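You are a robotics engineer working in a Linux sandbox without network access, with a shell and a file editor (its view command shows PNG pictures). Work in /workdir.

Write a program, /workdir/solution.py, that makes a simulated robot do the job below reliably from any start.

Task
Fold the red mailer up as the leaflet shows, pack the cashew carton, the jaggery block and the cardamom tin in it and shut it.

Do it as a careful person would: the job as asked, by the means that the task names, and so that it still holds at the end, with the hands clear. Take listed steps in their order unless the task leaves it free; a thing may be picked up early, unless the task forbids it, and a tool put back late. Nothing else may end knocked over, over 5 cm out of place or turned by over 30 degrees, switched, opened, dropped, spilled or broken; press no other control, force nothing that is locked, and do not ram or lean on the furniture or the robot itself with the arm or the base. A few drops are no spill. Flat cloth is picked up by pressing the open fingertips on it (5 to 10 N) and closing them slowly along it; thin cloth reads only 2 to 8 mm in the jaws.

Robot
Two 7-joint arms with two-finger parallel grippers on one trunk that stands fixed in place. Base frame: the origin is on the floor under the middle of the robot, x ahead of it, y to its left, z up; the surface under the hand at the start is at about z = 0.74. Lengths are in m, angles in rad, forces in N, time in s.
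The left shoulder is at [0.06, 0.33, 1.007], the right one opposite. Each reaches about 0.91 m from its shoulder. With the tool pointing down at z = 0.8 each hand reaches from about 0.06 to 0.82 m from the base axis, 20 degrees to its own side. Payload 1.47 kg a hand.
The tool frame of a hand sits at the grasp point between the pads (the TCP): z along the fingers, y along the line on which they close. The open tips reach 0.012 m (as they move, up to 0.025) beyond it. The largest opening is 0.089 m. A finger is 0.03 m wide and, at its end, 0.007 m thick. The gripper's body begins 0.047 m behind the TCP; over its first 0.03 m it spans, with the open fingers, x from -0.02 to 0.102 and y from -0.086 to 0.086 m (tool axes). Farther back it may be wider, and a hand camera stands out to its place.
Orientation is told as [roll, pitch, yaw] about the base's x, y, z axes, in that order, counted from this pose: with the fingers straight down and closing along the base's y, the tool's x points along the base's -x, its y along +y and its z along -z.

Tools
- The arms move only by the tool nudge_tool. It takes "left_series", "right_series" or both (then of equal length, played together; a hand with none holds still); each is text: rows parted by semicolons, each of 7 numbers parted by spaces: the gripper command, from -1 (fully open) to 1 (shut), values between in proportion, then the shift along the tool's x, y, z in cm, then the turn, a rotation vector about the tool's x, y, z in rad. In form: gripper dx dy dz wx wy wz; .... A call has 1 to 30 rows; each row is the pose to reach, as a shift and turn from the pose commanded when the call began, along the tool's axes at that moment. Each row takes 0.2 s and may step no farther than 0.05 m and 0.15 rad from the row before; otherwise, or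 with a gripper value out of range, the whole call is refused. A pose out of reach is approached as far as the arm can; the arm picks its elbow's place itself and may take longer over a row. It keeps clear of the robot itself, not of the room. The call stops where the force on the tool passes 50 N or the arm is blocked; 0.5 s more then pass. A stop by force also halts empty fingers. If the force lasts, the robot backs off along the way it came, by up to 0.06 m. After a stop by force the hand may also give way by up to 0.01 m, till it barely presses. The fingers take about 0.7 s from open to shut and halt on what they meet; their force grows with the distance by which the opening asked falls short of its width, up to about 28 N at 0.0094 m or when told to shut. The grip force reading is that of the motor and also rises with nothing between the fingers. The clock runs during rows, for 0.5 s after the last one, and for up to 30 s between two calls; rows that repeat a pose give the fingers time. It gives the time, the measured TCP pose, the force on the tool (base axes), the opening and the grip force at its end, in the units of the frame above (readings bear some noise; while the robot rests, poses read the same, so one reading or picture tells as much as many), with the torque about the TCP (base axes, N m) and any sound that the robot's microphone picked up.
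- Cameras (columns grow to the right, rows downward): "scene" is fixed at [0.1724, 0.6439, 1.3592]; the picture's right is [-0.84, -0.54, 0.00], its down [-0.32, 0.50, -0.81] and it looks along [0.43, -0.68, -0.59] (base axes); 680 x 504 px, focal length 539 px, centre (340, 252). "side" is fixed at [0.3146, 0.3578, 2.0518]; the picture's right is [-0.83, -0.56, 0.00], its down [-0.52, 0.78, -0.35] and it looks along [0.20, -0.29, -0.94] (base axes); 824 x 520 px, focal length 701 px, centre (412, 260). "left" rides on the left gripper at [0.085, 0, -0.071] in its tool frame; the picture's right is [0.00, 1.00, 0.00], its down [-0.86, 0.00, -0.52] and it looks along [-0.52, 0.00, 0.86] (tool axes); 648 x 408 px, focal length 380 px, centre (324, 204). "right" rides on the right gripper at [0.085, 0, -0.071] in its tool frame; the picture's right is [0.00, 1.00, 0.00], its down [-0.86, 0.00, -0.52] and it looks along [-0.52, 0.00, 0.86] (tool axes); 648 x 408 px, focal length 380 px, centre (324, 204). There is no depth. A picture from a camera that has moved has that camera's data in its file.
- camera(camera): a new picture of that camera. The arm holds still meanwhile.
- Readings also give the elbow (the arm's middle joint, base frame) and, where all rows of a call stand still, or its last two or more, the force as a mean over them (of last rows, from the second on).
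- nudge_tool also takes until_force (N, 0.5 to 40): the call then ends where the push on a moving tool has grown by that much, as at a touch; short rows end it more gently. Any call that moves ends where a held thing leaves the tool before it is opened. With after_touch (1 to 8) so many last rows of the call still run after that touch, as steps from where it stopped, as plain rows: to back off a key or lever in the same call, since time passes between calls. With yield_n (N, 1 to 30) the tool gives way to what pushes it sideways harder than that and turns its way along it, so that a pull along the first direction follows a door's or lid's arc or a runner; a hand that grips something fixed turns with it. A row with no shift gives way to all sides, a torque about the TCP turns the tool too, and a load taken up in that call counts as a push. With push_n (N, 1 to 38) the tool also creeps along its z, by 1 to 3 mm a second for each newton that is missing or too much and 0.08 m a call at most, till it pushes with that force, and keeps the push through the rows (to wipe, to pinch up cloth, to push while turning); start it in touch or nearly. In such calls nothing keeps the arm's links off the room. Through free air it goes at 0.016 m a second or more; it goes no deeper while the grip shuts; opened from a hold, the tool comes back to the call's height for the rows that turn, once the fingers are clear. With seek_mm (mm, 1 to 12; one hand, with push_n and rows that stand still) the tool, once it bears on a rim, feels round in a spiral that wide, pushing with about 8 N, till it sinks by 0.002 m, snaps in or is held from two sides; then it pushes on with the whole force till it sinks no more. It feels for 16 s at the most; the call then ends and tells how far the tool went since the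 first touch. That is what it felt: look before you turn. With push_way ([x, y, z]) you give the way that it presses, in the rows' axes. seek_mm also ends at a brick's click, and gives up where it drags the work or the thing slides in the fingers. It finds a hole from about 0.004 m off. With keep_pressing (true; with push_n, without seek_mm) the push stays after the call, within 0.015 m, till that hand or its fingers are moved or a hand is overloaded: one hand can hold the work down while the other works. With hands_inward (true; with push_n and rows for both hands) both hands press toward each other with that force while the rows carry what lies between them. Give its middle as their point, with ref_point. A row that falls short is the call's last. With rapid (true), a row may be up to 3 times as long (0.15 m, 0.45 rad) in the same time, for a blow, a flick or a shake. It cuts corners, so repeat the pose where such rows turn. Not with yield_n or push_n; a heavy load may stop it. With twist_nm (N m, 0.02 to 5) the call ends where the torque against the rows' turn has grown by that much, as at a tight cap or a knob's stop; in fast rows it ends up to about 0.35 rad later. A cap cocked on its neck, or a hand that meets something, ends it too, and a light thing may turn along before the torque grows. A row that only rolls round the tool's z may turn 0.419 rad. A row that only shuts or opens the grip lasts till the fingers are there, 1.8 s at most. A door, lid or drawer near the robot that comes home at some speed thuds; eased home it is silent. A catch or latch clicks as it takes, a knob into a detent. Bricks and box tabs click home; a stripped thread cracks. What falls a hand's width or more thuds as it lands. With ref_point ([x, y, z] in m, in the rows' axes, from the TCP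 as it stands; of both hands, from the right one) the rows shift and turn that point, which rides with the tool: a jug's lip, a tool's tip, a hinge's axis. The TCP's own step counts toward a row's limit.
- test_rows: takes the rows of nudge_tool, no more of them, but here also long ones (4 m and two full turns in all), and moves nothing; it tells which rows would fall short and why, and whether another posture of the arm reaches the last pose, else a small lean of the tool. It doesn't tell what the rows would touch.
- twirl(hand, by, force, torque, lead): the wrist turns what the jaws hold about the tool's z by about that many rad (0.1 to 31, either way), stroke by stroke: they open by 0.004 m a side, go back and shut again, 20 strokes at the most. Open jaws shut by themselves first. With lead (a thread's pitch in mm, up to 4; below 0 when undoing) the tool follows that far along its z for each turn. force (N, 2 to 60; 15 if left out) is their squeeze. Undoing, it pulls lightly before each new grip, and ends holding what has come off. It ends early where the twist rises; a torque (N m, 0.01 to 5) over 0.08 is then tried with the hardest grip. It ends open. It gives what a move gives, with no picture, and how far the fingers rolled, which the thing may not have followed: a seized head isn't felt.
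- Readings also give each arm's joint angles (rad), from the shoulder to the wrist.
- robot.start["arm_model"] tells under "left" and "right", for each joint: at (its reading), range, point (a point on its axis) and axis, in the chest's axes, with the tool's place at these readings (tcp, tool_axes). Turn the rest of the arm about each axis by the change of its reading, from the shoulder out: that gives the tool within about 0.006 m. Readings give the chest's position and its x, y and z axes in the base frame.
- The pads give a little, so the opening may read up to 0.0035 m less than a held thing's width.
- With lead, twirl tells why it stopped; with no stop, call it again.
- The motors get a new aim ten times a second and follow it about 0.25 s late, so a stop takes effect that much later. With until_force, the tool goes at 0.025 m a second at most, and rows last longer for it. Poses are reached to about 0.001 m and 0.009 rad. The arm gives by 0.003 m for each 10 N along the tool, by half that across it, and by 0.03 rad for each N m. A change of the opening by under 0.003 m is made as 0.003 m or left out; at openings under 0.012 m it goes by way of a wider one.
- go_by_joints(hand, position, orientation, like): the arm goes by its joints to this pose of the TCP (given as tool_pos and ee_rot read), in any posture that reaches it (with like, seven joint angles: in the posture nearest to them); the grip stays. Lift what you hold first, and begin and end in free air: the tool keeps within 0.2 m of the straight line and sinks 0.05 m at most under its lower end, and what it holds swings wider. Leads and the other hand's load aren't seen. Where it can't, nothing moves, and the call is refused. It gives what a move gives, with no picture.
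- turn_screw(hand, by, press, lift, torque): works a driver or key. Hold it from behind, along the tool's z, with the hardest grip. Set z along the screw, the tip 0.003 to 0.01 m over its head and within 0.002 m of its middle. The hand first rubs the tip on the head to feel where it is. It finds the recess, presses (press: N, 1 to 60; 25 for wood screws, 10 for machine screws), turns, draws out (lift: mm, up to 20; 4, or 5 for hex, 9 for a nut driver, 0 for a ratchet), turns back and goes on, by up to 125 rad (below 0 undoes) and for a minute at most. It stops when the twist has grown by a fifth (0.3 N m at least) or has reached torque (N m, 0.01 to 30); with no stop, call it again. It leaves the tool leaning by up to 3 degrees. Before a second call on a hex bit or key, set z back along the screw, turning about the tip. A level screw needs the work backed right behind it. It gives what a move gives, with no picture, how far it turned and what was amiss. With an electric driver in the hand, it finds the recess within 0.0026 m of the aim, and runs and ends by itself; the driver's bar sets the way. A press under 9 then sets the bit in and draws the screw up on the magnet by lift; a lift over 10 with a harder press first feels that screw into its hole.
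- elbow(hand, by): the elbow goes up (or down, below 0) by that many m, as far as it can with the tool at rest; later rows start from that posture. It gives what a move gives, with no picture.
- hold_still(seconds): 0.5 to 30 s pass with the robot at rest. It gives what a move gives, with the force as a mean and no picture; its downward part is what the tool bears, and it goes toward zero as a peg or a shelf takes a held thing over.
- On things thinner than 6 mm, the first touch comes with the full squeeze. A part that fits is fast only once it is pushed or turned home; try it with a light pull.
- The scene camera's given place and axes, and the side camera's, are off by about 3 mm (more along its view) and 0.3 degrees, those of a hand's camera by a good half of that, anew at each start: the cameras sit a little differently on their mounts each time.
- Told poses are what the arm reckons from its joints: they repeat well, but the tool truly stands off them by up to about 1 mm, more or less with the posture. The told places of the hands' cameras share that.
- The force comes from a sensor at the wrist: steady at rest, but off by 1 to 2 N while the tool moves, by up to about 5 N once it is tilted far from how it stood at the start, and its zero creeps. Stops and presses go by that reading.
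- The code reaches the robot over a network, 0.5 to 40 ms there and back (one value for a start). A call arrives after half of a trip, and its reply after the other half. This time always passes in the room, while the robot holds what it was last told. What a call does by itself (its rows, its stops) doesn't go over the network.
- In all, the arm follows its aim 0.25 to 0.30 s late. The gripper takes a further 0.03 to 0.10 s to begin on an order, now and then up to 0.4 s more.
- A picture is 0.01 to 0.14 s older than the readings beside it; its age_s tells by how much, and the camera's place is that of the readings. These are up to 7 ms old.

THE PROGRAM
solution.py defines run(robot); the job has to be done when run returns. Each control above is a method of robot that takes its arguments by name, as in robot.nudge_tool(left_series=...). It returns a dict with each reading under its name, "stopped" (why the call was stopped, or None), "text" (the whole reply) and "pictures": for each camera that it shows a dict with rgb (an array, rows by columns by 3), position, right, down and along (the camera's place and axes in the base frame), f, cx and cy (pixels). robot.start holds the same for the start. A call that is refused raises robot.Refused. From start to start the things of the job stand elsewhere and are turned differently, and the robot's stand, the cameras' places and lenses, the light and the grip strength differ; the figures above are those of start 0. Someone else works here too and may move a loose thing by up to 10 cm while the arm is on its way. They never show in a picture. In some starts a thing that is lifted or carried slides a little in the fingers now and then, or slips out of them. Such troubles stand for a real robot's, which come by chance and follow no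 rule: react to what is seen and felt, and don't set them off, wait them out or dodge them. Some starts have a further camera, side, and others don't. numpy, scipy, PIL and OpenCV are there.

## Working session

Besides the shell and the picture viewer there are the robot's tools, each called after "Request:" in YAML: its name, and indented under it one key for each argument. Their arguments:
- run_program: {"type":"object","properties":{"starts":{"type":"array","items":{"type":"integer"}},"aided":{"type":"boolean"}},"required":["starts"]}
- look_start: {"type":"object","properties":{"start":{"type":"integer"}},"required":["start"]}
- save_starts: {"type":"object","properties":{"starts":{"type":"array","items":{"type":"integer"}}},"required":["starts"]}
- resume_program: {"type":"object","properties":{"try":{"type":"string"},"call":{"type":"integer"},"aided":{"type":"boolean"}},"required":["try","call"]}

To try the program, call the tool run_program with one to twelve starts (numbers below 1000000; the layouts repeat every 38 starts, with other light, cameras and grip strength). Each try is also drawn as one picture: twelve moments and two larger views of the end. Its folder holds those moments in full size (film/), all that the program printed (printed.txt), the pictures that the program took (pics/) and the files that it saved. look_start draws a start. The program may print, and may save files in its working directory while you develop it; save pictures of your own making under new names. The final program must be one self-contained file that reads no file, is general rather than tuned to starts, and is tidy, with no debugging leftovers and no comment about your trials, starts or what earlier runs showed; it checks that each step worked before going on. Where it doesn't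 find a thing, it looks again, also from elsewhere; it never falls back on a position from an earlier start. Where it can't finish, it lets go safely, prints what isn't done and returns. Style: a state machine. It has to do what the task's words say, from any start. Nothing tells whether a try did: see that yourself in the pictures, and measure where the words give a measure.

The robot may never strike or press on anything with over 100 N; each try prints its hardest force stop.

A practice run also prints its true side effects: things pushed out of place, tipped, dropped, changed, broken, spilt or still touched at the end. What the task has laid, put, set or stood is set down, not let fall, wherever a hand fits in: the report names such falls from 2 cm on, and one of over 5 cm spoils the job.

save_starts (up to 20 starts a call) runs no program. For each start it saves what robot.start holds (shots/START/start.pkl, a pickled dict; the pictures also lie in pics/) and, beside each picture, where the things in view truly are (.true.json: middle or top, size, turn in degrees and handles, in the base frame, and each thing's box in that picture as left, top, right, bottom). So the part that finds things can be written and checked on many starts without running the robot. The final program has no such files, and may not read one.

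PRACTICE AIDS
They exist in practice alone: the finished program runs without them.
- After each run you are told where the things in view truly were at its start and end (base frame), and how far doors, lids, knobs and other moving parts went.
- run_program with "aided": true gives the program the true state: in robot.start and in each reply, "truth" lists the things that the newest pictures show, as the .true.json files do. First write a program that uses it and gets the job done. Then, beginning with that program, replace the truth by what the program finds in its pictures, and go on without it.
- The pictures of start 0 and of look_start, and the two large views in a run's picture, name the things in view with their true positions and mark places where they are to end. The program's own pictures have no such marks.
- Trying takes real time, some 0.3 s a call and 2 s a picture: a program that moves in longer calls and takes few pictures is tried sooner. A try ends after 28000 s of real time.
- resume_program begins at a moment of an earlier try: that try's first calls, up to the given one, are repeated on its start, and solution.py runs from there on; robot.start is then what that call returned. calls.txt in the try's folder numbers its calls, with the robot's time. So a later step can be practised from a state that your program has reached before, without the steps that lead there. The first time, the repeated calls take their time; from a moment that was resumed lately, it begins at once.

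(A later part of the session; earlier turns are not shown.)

```bash
cd /workdir; ls; ls dev src runs | head -120; cat dev/mk.sh; cat src/a_base.py; cat src/c_hand.py
```

```text
__pycache__
dev
pics
runs
shots
solution.py
src
start0
dev:
aid.py
am.pkl
blank.png
comp.py
e1.py
e2.py
e3.py
e4.py
e5.py
e6.py
e7.py
e8.py
e9.py
geo.py
ik.py
ik2.py
lib0.py
mk.sh
mont.py
rect.py
st.py
summ.py
top.py

runs:
003_start0
004_start36
005_start36
006_start36
007_start36
008_start36
009_start36
010_start36
011_start36
012_start0
012_start1
012_start3
012_start5
013_start36
014_start36
015_start36
016_start36
017_start36
018_start36
019_start36
020_start36
021_start36
022_start36
023_start36
024_start36
025_start36
026_start36
027_start36
028_start36
029_start36
030_start36
031_start36
032_start36
033_start36
034_start36
035_start36
036_start36
037_start36
038_start36
039_start36
040_start36

src:
a_base.py
c_hand.py
#!/bin/bash
# usage: mk.sh exp.py N0
cd /workdir; (cat src/a_base.py src/c_hand.py; echo "N0=${2:-0}"; cat dev/aid.py dev/st.py dev/$1) > solution.py; python3 -m py_compile solution.py
import cv2
import numpy as np
from scipy.spatial.transform import Rotation

TABLE_Z = 740.0
BENCH = np.array([[0.0, -1, 0], [1, 0, 0], [0, 0, 1]])  # base axes -> bench axes
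TOOL_DOWN = np.diag([-1.0, 1, -1])
UP = np.array([0.0, 0, 1])
FULL_GAP = 89.0


class Failed(Exception):
    """A step did not have its effect."""


def vec(*values):
    return np.array(values, float)


def sin(degrees):
    return np.sin(np.radians(degrees))


def cos(degrees):
    return np.cos(np.radians(degrees))


def turned(x=0.0, y=0.0, z=0.0):
    """The matrix of a rotation vector in degrees."""
    return cv2.Rodrigues(np.radians(vec(x, y, z)))[0]


def to_bench(point):
    return BENCH @ (np.array(point) * 1000) - TABLE_Z * UP


def overhang(gap):
    """How far the fingertips reach beyond the TCP."""
    return np.interp(gap, [0, 22, 33, 45, 56, 67, 78, 89], [24.5, 24.9, 24.4, 23.5, 21.8, 19.4, 16.3, 12.3])


def pose(x, y, z, roll=0.0, out=0.0, away=0.0, gap=0.0):
    """A hand's pose: the middle of its fingertips, its roll, its lean and its opening.

    At roll 0 the camera is on the robot's side, at 90 toward the other hand, at 180 on
    the far side and at 270 on the outside. The wrist leans by `out` and `away`.
    """
    return vec(x, y, z, roll, out, away, gap)


class Hand:
    """One arm, moved in the mailer's frame, mirrored so that +x is always its own side."""

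    def __init__(self, robot, name, mailer, readings):
        self.robot, self.name, self.mailer, self.readings = robot, name, mailer, readings
        self.sign = 1 if name == 'right' else -1
        self.tcp, self.axes = self.measured()
        self.gap = self.opening() if self.opening() > 3 else 0.0
        self.pressing = False

    def measured(self):
        axes = Rotation.from_euler('xyz', self.readings[self.name + '_ee_rot']).as_matrix()
        return to_bench(self.readings[self.name + '_tool_pos']), BENCH @ axes @ TOOL_DOWN

    def opening(self):
        return 1000 * self.readings[self.name + '_gripper_width']

    def frame(self):
        return turned(z=self.mailer.yaw) @ np.diag([self.sign, 1, 1])

    def force(self):
        return self.frame().T @ BENCH @ self.readings[self.name + '_wrist_force']

    def to_tool(self, p):
        axes = turned(-p[5], p[4]) @ turned(z=-90 - p[3]) @ np.diag([1, -self.sign, -1])
        axes = self.frame() @ axes
        return self.mailer.origin + self.frame() @ p[:3] - axes[:, 2] * overhang(p[6]), axes

    def to_pose(self, tcp, axes, gap):
        tip = self.frame().T @ (tcp + axes[:, 2] * overhang(gap) - self.mailer.origin)
        camera, _, down = (self.frame().T @ axes).T
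        lean = np.arctan2(np.hypot(*down[:2]), -down[2])
        out, away = np.degrees(-down[:2] / np.sinc(lean / np.pi))
        camera = turned(away, -out) @ camera
        roll = (-45 - np.degrees(np.arctan2(camera[1], camera[0]))) % 360 - 45
        return pose(*tip, roll, out, away, gap)

    def aim(self):
        """The pose last commanded."""
        return self.to_pose(self.tcp, self.axes, self.gap)

    def here(self):
        """The pose last measured."""
        return self.to_pose(*self.measured(), self.gap)

    def settle(self):
        """Count further moves from the measured place; for a hand that bears no load."""
        self.tcp = self.measured()[0]

    def rows(self, poses, step):
        rows, last = [], self.aim()
        for p in poses:
            change = p - last
            shift, lean = np.linalg.norm(change[:3]), np.hypot(*change[4:6])
            count = int(max(shift / step, (abs(change[3]) + lean) / 8.2, abs(change[6]) / 30) * 0.999) + 1
            rows += [last + change * (i + 1) / count for i in range(count)]
            last = p
        return rows

    def series(self, rows):
        lines = []
        for row in rows:
            tcp, axes = self.to_tool(row)
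            turn = Rotation.from_matrix(self.axes.T @ axes).as_rotvec()
            grip = np.clip(1 - 2 * row[6] / FULL_GAP, -1, 1)
            lines.append(' '.join(f'{v:.4f}' for v in (grip, *self.axes.T @ (tcp - self.tcp) / 10, *turn)))
        return '; '.join(lines)

    def move(self, *poses, step=40.0, push=None, **options):
        """Go through the poses, pushing with the force `push` if given. Returns why it stopped, if it did."""
        rows = self.rows(poses, step)
        while rows:
            count = min(30, len(rows))
            while abs(rows[count - 1][3] - rows[0][3]) > 140:
                count -= 1
            if push is not None:
                way = self.axes.T @ self.frame() @ push
                options.update(push_n=float(np.linalg.norm(way)), push_way=(way / np.linalg.norm(way)).tolist())
            reply = self.robot.nudge_tool(**{self.name + '_series': self.series(rows[:count])}, **options)
            self.readings.update(reply)
            self.pressing = options.get('keep_pressing', False)
            if reply['stopped']:
                self.tcp, self.axes = self.measured()
                done = int(np.argmin([np.linalg.norm((row - self.here())[:6]) for row in rows[:count]]))
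                self.gap = rows[done][6]
                if 'left the tool' not in reply['stopped'] or self.loaded:
                    return reply['stopped']
                rows = self.rows(rows[done:], step)
                continue
            (self.tcp, self.axes), self.gap = self.to_tool(rows[count - 1]), rows[count - 1][6]
            rows = rows[count:]
        if push is not None:
            self.tcp = self.measured()[0] - self.frame() @ self.give(self.force())
        return None

    loaded = False

    def shift(self, x=0.0, y=0.0, z=0.0, **options):
        return self.move(self.aim() + pose(x, y, z), **options)

    def give(self, force):
        """How far the command has to lead the tool for it to push with this force."""
        radial = self.frame().T @ (self.tcp - vec(330 * self.sign, 60, 0)) * vec(1, 1, 0)
        radial /= np.linalg.norm(radial)
        return vec(0.64, 0.64, 0.5) * force + 0.27 * (radial * force[2] + UP * (radial @ force))

    def touch(self, depth, force=2.5):
        """Feel downward; tells whether something was met."""
        return self.shift(z=-depth, step=2.5, until_force=force) is not None

    def hold_down(self, p, force):
        """Press on the card from just above it, and keep pressing."""
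        self.move(p)
        self.touch(15, 3)
        start = self.aim()
        lead = pose(*self.give(-force * UP)[:2], 0)
        self.move(*[start + lead * min(1, i / 6) for i in range(1, 9)], push=-force * UP, keep_pressing=True)

    def let_up(self, height):
        target = self.here() + pose(0, 0, height)
        self.move(self.here(), self.here() + pose(0, 0, 16), step=10)
        self.settle()
        self.move(target)
```

```bash
cd /workdir; cat dev/aid.py; cat dev/st.py; cat dev/e9.py
```

```text
np.set_printoptions(precision=2,suppress=True,linewidth=200)
SH={'front wall':'F','back wall':'B','left front ear':'lfe','right front ear':'rfe','left back ear':'lbe','right back ear':'rbe','left outer wall':'lO','left wall top':'lT','left inner wall':'lI','right outer wall':'rO','right wall top':'rT','right inner wall':'rI','lid':'L','left lid wing':'lW','right lid wing':'rW','tuck flap':'K'}
class Spy:
    """wraps the robot: counts calls, keeps the truth"""
    def __init__(s,robot):
        s.r=robot; s.start=robot.start; s.Refused=robot.Refused; s.n=N0; s.T={}; s.now=robot.start.get('time_s') or 0; s.note(robot.start)
    def note(s,rep):
        s.now=rep.get('time_s') or s.now
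        for x in rep.get('truth') or []: s.T[x['name']]=dict(x,t=s.now)
    def __getattr__(s,k):
        f=getattr(s.r,k)
        def g(**kw):
            s.n+=1; rep=f(**kw); s.note(rep)
            if k!='camera':
                extra=[l for l in rep['text'].split('\n') if not l.startswith(('left_','right_','left joints allow','right joints allow','time_s','chest','stops so far'))]
                if extra and 'as much as was asked' not in extra[0] and not (kw.get('until_force') and rep['stopped']) and 'left the tool' not in extra[0]: print('  !!',s.n,[e[:170] for e in extra])
            return rep
        return g
    def fresh(s,n): return n in s.T and s.T[n]['t']>=s.now-0.3
    def place(s):
        T=s.T
        L={'red mailer right outer wall':(93.3,0),'red mailer left outer wall':(-93.3,0),'red mailer front wall':(0,-59),'red mailer back wall':(0,59),'red mailer':(0,0)}
        ns=[n for n in L if s.fresh(n)]
        if len(ns)<2: return None
        A=np.array([L[n] for n in ns]); B=np.array([to_bench(T[n].get('pivot',T[n]['centre']))[:2] for n in ns])
        A0=A-A.mean(0);B0=B-B.mean(0)
        yaw=np.degrees(np.arctan2((A0[:,0]*B0[:,1]-A0[:,1]*B0[:,0]).sum(),(A0*B0).sum()))
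        return vec(*(B.mean(0)-turned(z=yaw)[:2,:2]@A.mean(0)),0),yaw
    def angles(s):
        A={n:s.T['red mailer '+n]['now'] for n in SH if s.fresh('red mailer '+n)}
        p=s.place() or (MAILER.origin,MAILER.yaw)
        def loc(n): return turned(z=p[1]).T@(to_bench(s.T['red mailer '+n]['pivot'])-p[0])
        for n,kids,ax,sg,h in (('back wall',('lid','left back ear','right back ear'),1,1,59),('front wall',('left front ear','right front ear'),1,-1,59),('left outer wall',('left wall top',),0,-1,93.3),('right outer wall',('right wall top',),0,1,93.3)):
            for k in kids:
                if n not in A and k in A: q=loc(k); A[n]=np.degrees(np.arctan2(q[2]-1.4,sg*q[ax]-h))
        return A
def say(tag,*hands,q=False):
    s=SPY; o=f'[{s.n}] {tag} '
    for h in hands:
        o+=f"{h.name[0]}{np.round(h.here()[:3],1)} F{np.round(h.force(),1)} "
        if h.opening()>0.5: o+=f'w{h.opening():.1f} '
        if q: o+=f"q{np.round(h.readings[h.name+'_joint angles'],1)} "
    p=s.place()
    if p:
        o+=f"m{np.round(p[0]-MAILER.origin)[:2].astype(int)}{p[1]-MAILER.yaw:+.0f} "
        if s.fresh('red mailer') and s.T['red mailer']['tilt']: o+=f"tilt{s.T['red mailer']['tilt']} "
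    for n,a in s.angles().items():
        if abs(a-SAID.get(n,0))>=TOL: o+=f"{SH[n]}={a:.0f} "; SAID[n]=a
    print(' '.join(o.split()).replace('[ ','[').replace(' ]',']'))
SAID={}; TOL=2.5
class TrueMailer:
    origin=vec(0,0,0); yaw=0
    def look(s,*cams):
        for c in cams or ('scene',): SPY.camera(camera=c)
        p=SPY.place()
        if p: s.origin,s.yaw=p
        else: print('NO PLACE')
def setup(robot):
    global SPY,MAILER
    SPY=Spy(robot); MAILER=TrueMailer(); rd=dict(robot.start)
    if 'left_tool_pos' not in rd: rd.update(SPY.hold_still(seconds=0.5))
    p=SPY.place()
    if p: MAILER.origin,MAILER.yaw=p
    else: MAILER.look()
    return MAILER,Hand(SPY,'left',MAILER,rd),Hand(SPY,'right',MAILER,rd)
def wait(hand,t): hand.readings.update(SPY.hold_still(seconds=t))
class Flap:
    """A panel as one hand folds it: by its far edge, `radius` from the crease at `hinge`."""
    def __init__(s,hand,hinge,way,radius,face,look):
        s.hand,s.hinge,s.way,s.radius,s.face,s.look=hand,vec(*hinge,0),vec(*way,0),radius,face,look
    def at(s,along,z): return pose(*(s.hinge+s.way*(along+s.face[0])+UP*z),*s.look)
    def on(s,a):
        depth=np.interp(a,[20,90],[22,11]); slack=np.interp(a,[20,45],[3,0])
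        r=s.radius-(depth if a>90 else 0)
        return s.at(r*cos(a)+1.4*sin(a)+slack,max(2,1.4+r*sin(a)-(depth if a<=90 else 1.4*cos(a))-s.face[1]))
    def swing(s,a0,a1): s.hand.move(*[s.on(a) for a in np.linspace(a0,a1,int(abs(a1-a0)/6)+2)])
    def arc(s,a0,a1,pace):
        start=s.hand.aim()
        return [start+pose(*s.radius*(s.way*(cos(a)-cos(a0))+UP*(sin(a)-sin(a0)))) for a in np.linspace(a0,a1,int(np.radians(abs(a1-a0))*s.radius/pace)+2)]
    def pry(s,force,a0,a1):
        hand=s.hand; push=dict(push=-force*s.way,keep_pressing=True)
        hand.move(s.at(s.radius+9,12)); hand.settle(); hand.move(s.at(s.radius+7,5))
        hand.touch(10,2)
        hand.move(hand.aim()+pose(*-s.way*4+UP*min(0.3,hand.give(-force*s.way)[2]-0.5)),step=5)
        hand.move(*[hand.aim()]*5,**push); say('edge',hand)
        hand.move(*s.arc(a0,a1,3),**push); say(f'pried {a1}',hand)
        return hand.force()@s.way>1.6
    def leave(s,a):
        s.hand.shift(*s.way*(20+s.radius*(1-cos(a)))); s.hand.settle(); say('free')
def front(M,L,R):
    L.move(pose(110,-120,200))
    R.move(pose(150,20,150,90,15),pose(60,58,50,90,28,0,60)); R.settle()
    R.hold_down(pose(60,58,15,90,28,0,60),35)
    L.move(pose(-45,-150,60)); M.look()
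    f=Flap(L,(-50,-59),(0,-1),68,(15,0),(0,0,0))
    for i in range(4):
        ok=f.pry(11 if i==0 else 9.5,min(i,1)*4,50); f.leave(50)
        if ok: break
    f=Flap(L,(55,-59),(0,-1),68,(15,0),(0,0,0))
    L.move(f.at(76,45),f.at(76,3)); f.swing(20,140); say('folded',L); wait(L,8); f.swing(140,60); say('back',L)
    L.move(pose(110,-120,130)); R.let_up(30)
def back(M,L,R):
    R.move(pose(20,10,40,90,22,0,30)); R.settle(); R.hold_down(pose(20,10,14,90,22,0,30),28)
    L.move(pose(170,100,160),pose(170,140,160,290),pose(106,250,50,290)); M.look(); say('above',L,q=True)
    f=Flap(L,(108,59),(0,1),167,(6.5,0),(290,0,0))
    for i in range(4):
        if f.pry(8.5,min(i,1)*2,42): break
        f.leave(42)
    L.move(*[p+pose(0,0,0,-12,8)*min(1,i/4) for i,p in enumerate(f.arc(40,80,10))]); say('80',L)
    L.move(*f.arc(80,20,25))
    f=Flap(L,(106,59),(0,1),169,(11.5,8),(278,8,0))
    R.let_up(20); R.move(pose(152,-5,40,90,40,0,0),pose(152,-5,25,180,45,0,0)); M.look(); R.settle(); R.hold_down(pose(150,-15,13,180,45),20)
    f.swing(20,147); say('147',L); wait(L,8); say('dwelt',L); f.swing(147,55); say('back',L)
    R.let_up(100); R.move(pose(130,0,110,90,22))
    L.move(pose(190,150,130,270))
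def ear(hand,v,top,wall=80):
    def on(a):
        away=-np.interp(a,[10,60],[0,18]) if v>0 else 0
        r,h=38,24
        return pose(90+r*cos(a)+1.4*sin(a)+12.7,v*(59+h*cos(wall)-r*sin(a)*sin(wall)+9*cos(a)),1.4+h*sin(wall)+r*sin(a)*cos(wall)-8,270,32,away)
    hand.move(on(0)+pose(45,v*25,60),on(0)+pose(10,v*22,0),*[on(a) for a in np.linspace(0,top,12)]); say(f'{top}',hand,q=True); wait(hand,4)
    hand.move(*[on(a) for a in np.linspace(top,60,4)],on(60)+pose(50,0,70)); say('out')
def hold_base(other,n):
    roll=other.aim()[3].round(-1)
    other.move(pose(25,-3,90,roll,22,0,30),pose(25,-3,25,roll,22,0,30)); other.settle(); other.hold_down(pose(25,-3,14,roll,22,0,30),n); say('hold',other,q=True)
def ears(M,hand,other,n=18):
    hold_base(other,n)
    M.look()
    ear(hand,1,158); ear(hand,-1,158)
def strip(M,hand):
    f=Flap(hand,(93.3,0),(1,0),141.7,(15,0),(270,0,0))
    hand.move(f.at(150,70))
    for i in range(4):
        if f.pry(8.5,min(i,1)*2,45): break
        f.leave(45)
    hand.move(*f.arc(44,97,10)); say('97',hand); wait(hand,4)
    hand.move(*f.arc(97,35,25)); say('back',hand); hand.shift(10,0,70)
def over(b):
    r=np.interp(b,[100,180,220,245],[28,42,50,62])
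    x=93.3+6.8*cos(45+b/2)+r*cos(b)+1.35*sin(b); z=69.35+6.8*sin(45+b/2)+r*sin(b)-1.35*cos(b)
    x+=np.interp(b,[170,190],[6.5,0])
    x2=np.interp(b,[100,180,195,215,240],[160,125,118,100,98])
    return pose((x+x2)/2,-8,z,0,0,-5,x2-x)
def pinch(hand,y=-8,z=36):
    hand.move(pose(90,y,100,0,0,-5,35)); hand.settle(); hand.move(pose(90,y,z,0,0,-5,35),*[pose(90,y,z,0,0,-5,0)]*3); say('pinch',hand,q=True)
def strip(M,hand):
    f=Flap(hand,(163,0),(1,0),72,(15,0),(90,0,0))
    hand.move(f.at(82,70))
    for i in range(4):
        if f.pry(9.5,min(i,1)*4,45): break
        f.leave(45)
    for x in (200,170,140,112):
        hand.move(pose(x,0,50,90),step=12); say(f'x{x}',hand)
    hand.move(pose(240,0,50,90)); say('back',hand,q=True)
def roll(L):
    L.move(pose(250,-8,55,15,0,-5,65),pose(170,-8,80,5,0,-5,65),over(100)); say('100',L,q=True)
    b0=100
    for b in (160,200,225,245):
        L.move(*[over(x) for x in np.linspace(b0,b,6)[1:]]); say(str(b),L); b0=b
    for g,z in ((30,10),(21,12),(9,14),(0,14)):
        p=pose(95.3-max(g+2,10.5)/2,-8,z,0,0,-5,g); L.move(p,p,step=2); say(f'g{g} {L.readings[L.name+"_grasp_force"]}',L)
    p[6]=35; L.move(p,p); L.shift(0,0,90); say('rolled')
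def haul(hand):
    hand.move(pose(240,0,85,90),pose(183,-8,85,0,0,0,70)); hand.settle()
    hand.move(pose(183,-8,30,0,0,0,70),pose(168,-8,30,0,0,0,20),*[pose(168,-8,30,0,0,0,0)]*2); say('pinched',hand,q=True)
    def at(a,g=0): return pose(94+74*cos(a),-8,30+71*sin(a),0,0,-5*a/90,g)
    hand.move(*[at(a) for a in range(0,41,8)]); say('40',hand)
    hand.move(*[at(a) for a in range(40,84,7)]); say('82',hand)
    hand.move(at(82,40),at(55,60)); say('open',hand); hand.shift(0,0,55); say('off',hand)
    hand.move(pose(250,-8,140,15,0,-5,65))
def pack(M,R,name,x,y,width,out,away,period):
    SPY.camera(camera='side'); t=SPY.T[name]
    c=R.frame().T@(to_bench(t['centre'])-M.origin); yaw=t['yaw']+90-M.yaw
    roll=(-yaw-10)%period+10 if period else 45
    lean=turned(z=-roll)@vec(0,away,0)
    g=pose(c[0],c[1],c[2]-0.5,roll,lean[0],lean[1],89)
    R.move(pose(220,-20,140,roll,0,0,89),g+pose(0,0,70)); say('over',R,q=True); SPY.camera(camera='right')
    R.move(g,step=15); g[6]=width-5; R.move(g,g,g); say(f'grip {R.readings["right_grasp_force"]}',R); R.loaded=True
    R.move(g+pose(0,0,100),pose(x,min(y,0),115,0,out,away,g[6]),pose(x,y,60,0,out,away,g[6]),pose(x,y,24,0,out,away,g[6]),step=25); say('in',R,q=True)
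    R.touch(16,2.5); say('down',R); R.loaded=False
    p=R.aim()+pose(0,0,1); p[6]=width+8; R.move(p,p); say('open',R)
    R.move(p+pose(100*sin(out),100*sin(away),100),step=20); t=SPY.T[name]; say(f"put {R.frame().T@(to_bench(t['centre'])-M.origin)}")
def wing_at(w,r=45):
    roll=np.interp(w,[40,120],[30,5]); a=w-roll
    off=1.35+max(15*abs(cos(a))+6.5*abs(sin(a)),8*abs(cos(a))+11.5*abs(sin(a)))
    return pose(82.2+r*cos(w)+off*sin(w),57-r*sin(w)+off*cos(w),138,roll,np.interp(w,[30,90],[10,0]),np.interp(w,[90,140],[0,-10]))
def unpinch(hand):
    p=hand.aim(); p[6]=30; hand.move(p,p); hand.shift(0,-5,60)
def wing(hand,tops):
    hand.move(pose(200,-35,130,20),pose(200,95,138,30,10),wing_at(-15)); say('behind',hand,q=True)
    w0=-15
    for w in tops:
        hand.move(*[wing_at(x) for x in np.linspace(w0,w,5)[1:]]); say(f'w{w}',hand); w0=w
    wait(hand,5); say('dwelt',hand); SPY.camera(camera=hand.name)
    hand.move(*[wing_at(x) for x in np.linspace(w0,50,8)]); say('free',hand); hand.move(pose(150,-40,138,10))
WING=np.array([(-10,142,88),(0,142,75),(20,139,56),(37,133,40),(45,133,14),(60,124,0),(75,109,-7),(90,95,-6),(110,74,-4),(130,56,5),(150,44,18),(170,38,34),(190,38,50)])
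def wing_at(w):
    return pose(np.interp(w,WING[:,0],WING[:,1]),np.interp(w,WING[:,0],WING[:,2]),121,3,0,np.interp(w,[110,150],[0,-8]))
def wing(hand,tops):
    hand.move(pose(205,-35,130,20),pose(205,100,125,20),wing_at(-10)); say('behind',hand,q=True)
    w0=-10
    for w in tops:
        hand.move(*[wing_at(x) for x in np.linspace(w0,w,5)[1:]]); say(f'w{w}',hand); w0=w
        if np.linalg.norm(hand.force())>7: break
    wait(hand,5); say('dwelt',hand); SPY.camera(camera=hand.name)
    hand.move(*[wing_at(x) for x in np.linspace(w0,50,8)]); say('free',hand); hand.move(pose(150,-40,138,10))
def wing_grip(w,gap,d=42,lean=25): return pose(82.2+d*cos(w),59-d*sin(w),133,90+w,lean*cos(w),-lean*sin(w),gap)
def twist(hand):
    hand.move(pose(205,-35,150,60,0,0,40),wing_grip(0,40,85)+pose(0,-4,30)); hand.settle(); hand.move(wing_grip(0,40)-pose(0,4,0),wing_grip(0,0),wing_grip(0,0)); say('gripped',hand,q=True)
    for a,b in ((0,45),(45,90),(90,125)):
        hand.move(*[wing_grip(w,0) for w in np.linspace(a,b,8)[1:]]); say(f'tw{b}',hand,q=True)
    hand.move(*[wing_grip(w,0) for w in np.linspace(125,62,9)[1:]],wing_grip(62,25),wing_grip(62,25,90)); say('let go')
WING=np.array([(45,140,0),(60,124,-2),(75,109,-4),(90,95,-2),(110,74,2),(130,56,12),(150,46,28),(170,42,44),(190,42,60)])
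def wing(hand,tops):
    hand.move(pose(200,-30,140,150),pose(200,-30,130,20),wing_at(45)); say('beside',hand,q=True)
    w0=45
    for w in tops:
        hand.move(*[wing_at(x) for x in np.linspace(w0,w,5)[1:]]); say(f'w{w}',hand); w0=w
        if np.linalg.norm(hand.force())>7: break
    wait(hand,5); say('dwelt',hand); SPY.camera(camera=hand.name)
    hand.move(*[wing_at(x) for x in np.linspace(w0,45,8)]); say('free',hand); hand.move(pose(150,-40,138,10))
def run(robot):
    M,L,R=setup(robot); R.gap=0; M.look('scene','side')
    twist(L); wing(L,(75,90,130,150,160,170,180,190)); M.look('scene','side'); say('end')
    pinch(L,-35,42); unpinch(R)
    twist(R); wing(R,(75,90,130,150,160,170,180,190)); M.look('scene','side'); say('end')
```

```bash
cd /workdir; ls runs/040_start36 runs/040_start36/pics runs/040_start36/film; cat runs/040_start36/printed.txt; cat dev/mont.py
```

```text
runs/040_start36:
calls.txt
film
film.png
pics
printed.txt
solution.py

runs/040_start36/film:
00_466s.png
01_468s.png
02_468s.png
03_493s.png
04_493s.png
05_505s.png
06_505s.png
07_532s.png
08_532s.png
09_551s.png
10_551s.png
11_551s.png

runs/040_start36/pics:
311_scene.json
311_scene.png
312_side.json
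312_side.png
326_left.json
326_left.png
329_scene.json
329_scene.png
330_side.json
330_side.png
348_right.json
348_right.png
351_scene.json
351_scene.png
352_side.json
352_side.png
[259] gripped l[124.6 58.5 132.9] F[-0.1 -0.1 0.7] w3.2 q[-0. 0.1 -0.1 2.2 0.6 1. -1.9] m[0 0]+0 F=89 B=90 rfe=90 lO=90 lT=82 rO=90 rT=86 rI=94
[260] tw45 l[112.8 29.2 132.8] F[0.3 -0.1 0.3] w2.9 q[0. -0.2 -0. 2.6 0.6 0.4 -1.1] m[0 -1]+0 lI=97 lW=44
[261] tw90 l[83. 17. 132.7] F[-0.3 -1.3 0.5] w2.9 q[-0.5 -0.3 0.7 2.7 0. 0.3 0.4] m[0 -1]+0 lW=90
[262] tw125 l[59.1 24.6 132.8] F[-1.1 -0.7 0.] w3.2 q[-1. -0.3 1.3 2.4 -0.2 0.6 1.3] m[0 -1]+0 lW=124
[263] let go m[-1 0]+0 lW=63
[265] beside l[140.8 -0.1 120.5] F[-0. 0.3 0.] q[0.1 -0.1 -0.1 2.4 -0. 0.8 -2.9] m[-1 0]+0
[266] w75 l[109.4 -4.3 120.4] F[0.2 -0.5 -0.3] m[0 0]+0 L=4 lW=78
[267] w90 l[95.5 -2.4 120.7] F[0.2 0. 0.] m[0 0]+0 lW=92
[268] w130 l[60.4 15.1 125.8] F[11.1 -0.6 7.9] m[4 10]-4 tilt4 lW=115
[269] dwelt l[60.1 15. 124.9] F[9.9 0.5 5.9] m[5 11]-5 tilt3
[271] free l[141.2 -0.6 120.5] F[-0.1 -0. 0.2] m[-1 0]-0 lfe=90 lW=64
[274] end m[0 0]+0
[276] pinch l[90.5 -34.2 43.5] F[1.5 -3.3 4.9] w9.7 q[0.2 -0. -0. 2.6 -0.1 0.4 -2.7] m[0 0]-0
[280] gripped r[123.6 58.7 133.2] F[-1.6 0.8 1.2] w3.6 q[0.6 0.5 -0.1 1.6 0.6 0.9 -1.5] m[0 2]+0 tilt1
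[281] tw45 r[112. 28.6 132.7] F[1.7 1.2 -0.1] w3.2 q[1. 0.4 -0.3 2. 0.5 0.4 -0.7] m[1 1]-0 tilt1 rW=45
[282] tw90 r[82.5 16.3 133.] F[2. 1.6 -0.2] w3.2 q[1.6 0.5 -0.8 1.9 0.2 0.5 0.6] m[1 1]-1 tilt1 rW=90
[283] tw125 r[58.3 23.4 133.] F[2.6 0.4 1.] w3.2 q[1.6 0.8 -0.9 1.5 0.3 1. 1.2] m[1 1]-1 tilt1 rW=124
[284] let go m[0 1]-0 rW=63
[286] beside r[140.5 -0.3 121.2] F[0.8 0.7 -0.1] q[0.9 0.5 -0.2 1.6 0.1 1. -2.6] m[0 1]-0
[287] w75 r[109.7 -4.4 120.5] F[1.1 0.1 -0.3] m[0 1]-0 rW=77
[288] w90 r[95.7 -3.1 120.9] F[1.2 0.7 -0.1] m[0 1]-0 rW=91
[289] w130 r[61.9 16.8 128.1] F[11.4 -0.3 8.2] m[-3 6]+3 tilt4 lW=71 rW=117
[290] dwelt r[61.7 17.1 127.3] F[10.7 0.6 7.] m[-4 6]+3 tilt4
[292] free r[140.5 -0.7 120.8] F[0.9 0.8 0.2] m[-3 3]+1 lbe=90 lW=62 rW=66 B=86
[295] end m[0 0]+0
import sys,cv2,numpy as np
def mont(files,out,cols,w=480,labels=None):
    ims=[]
    for i,f in enumerate(files):
        im=cv2.imread(f) if isinstance(f,str) else f
        h=int(w*0.72)
        sc=min(w/im.shape[1],h/im.shape[0])
        im=cv2.resize(im,None,fx=sc,fy=sc,interpolation=cv2.INTER_AREA if sc<1 else cv2.INTER_CUBIC)
        c=np.zeros((h,w,3),np.uint8); c[:im.shape[0],:im.shape[1]]=im[:h,:w]
        cv2.putText(c,labels[i] if labels else (f[-24:] if isinstance(f,str) else str(i)),(3,14),0,0.45,(0,255,255),1)
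        ims.append(c)
    while len(ims)%cols: ims.append(np.zeros_like(ims[0]))
    cv2.imwrite(out,np.vstack([np.hstack(ims[i:i+cols]) for i in range(0,len(ims),cols)]))
if __name__=='__main__':
    mont(sys.argv[4:],sys.argv[1],int(sys.argv[2]),int(sys.argv[3]))
```

View /workdir/dev/blank.png

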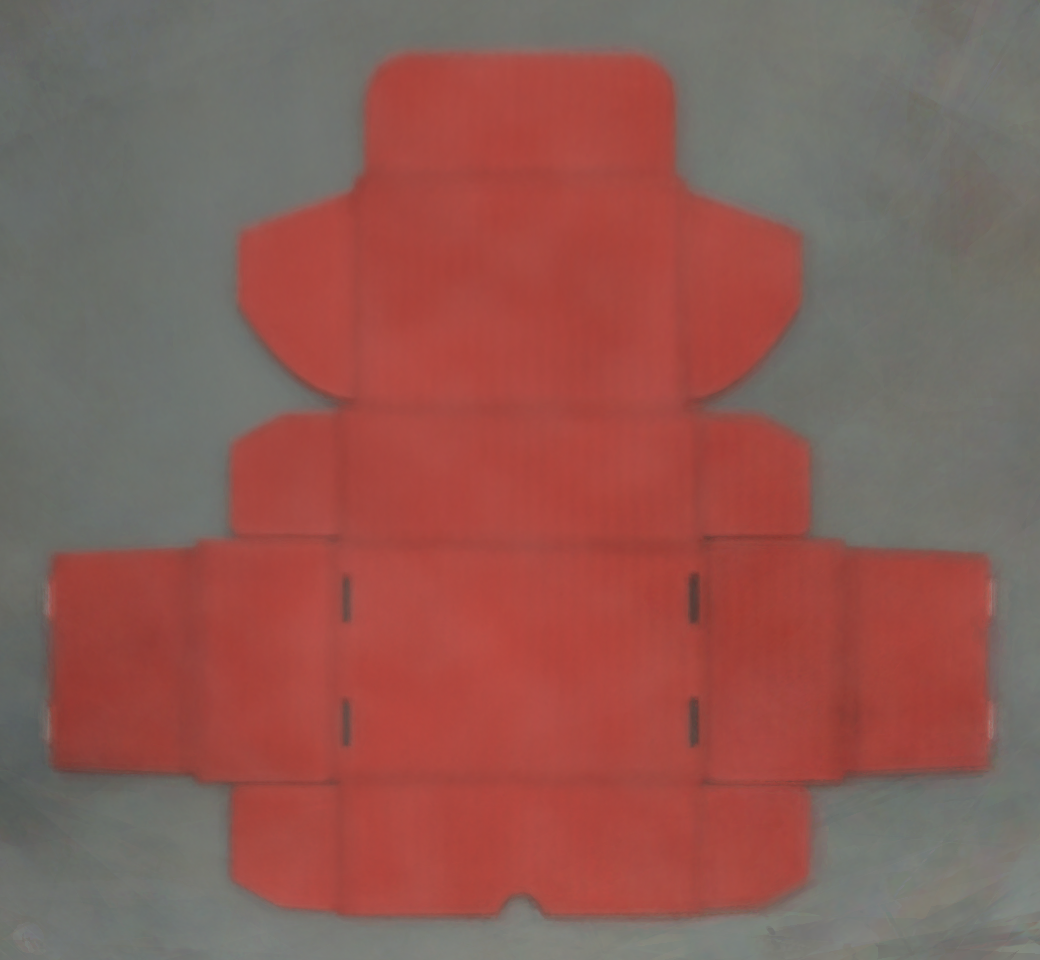

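```bash
cd /workdir; R=runs/040_start36; python3 dev/mont.py /tmp/m.png 3 520 $R/pics/326_left.png $R/pics/348_right.png $R/pics/351_scene.png $R/film/03_493s.png $R/film/04_493s.png $R/film/07_532s.png
```

```text
(no output)
```

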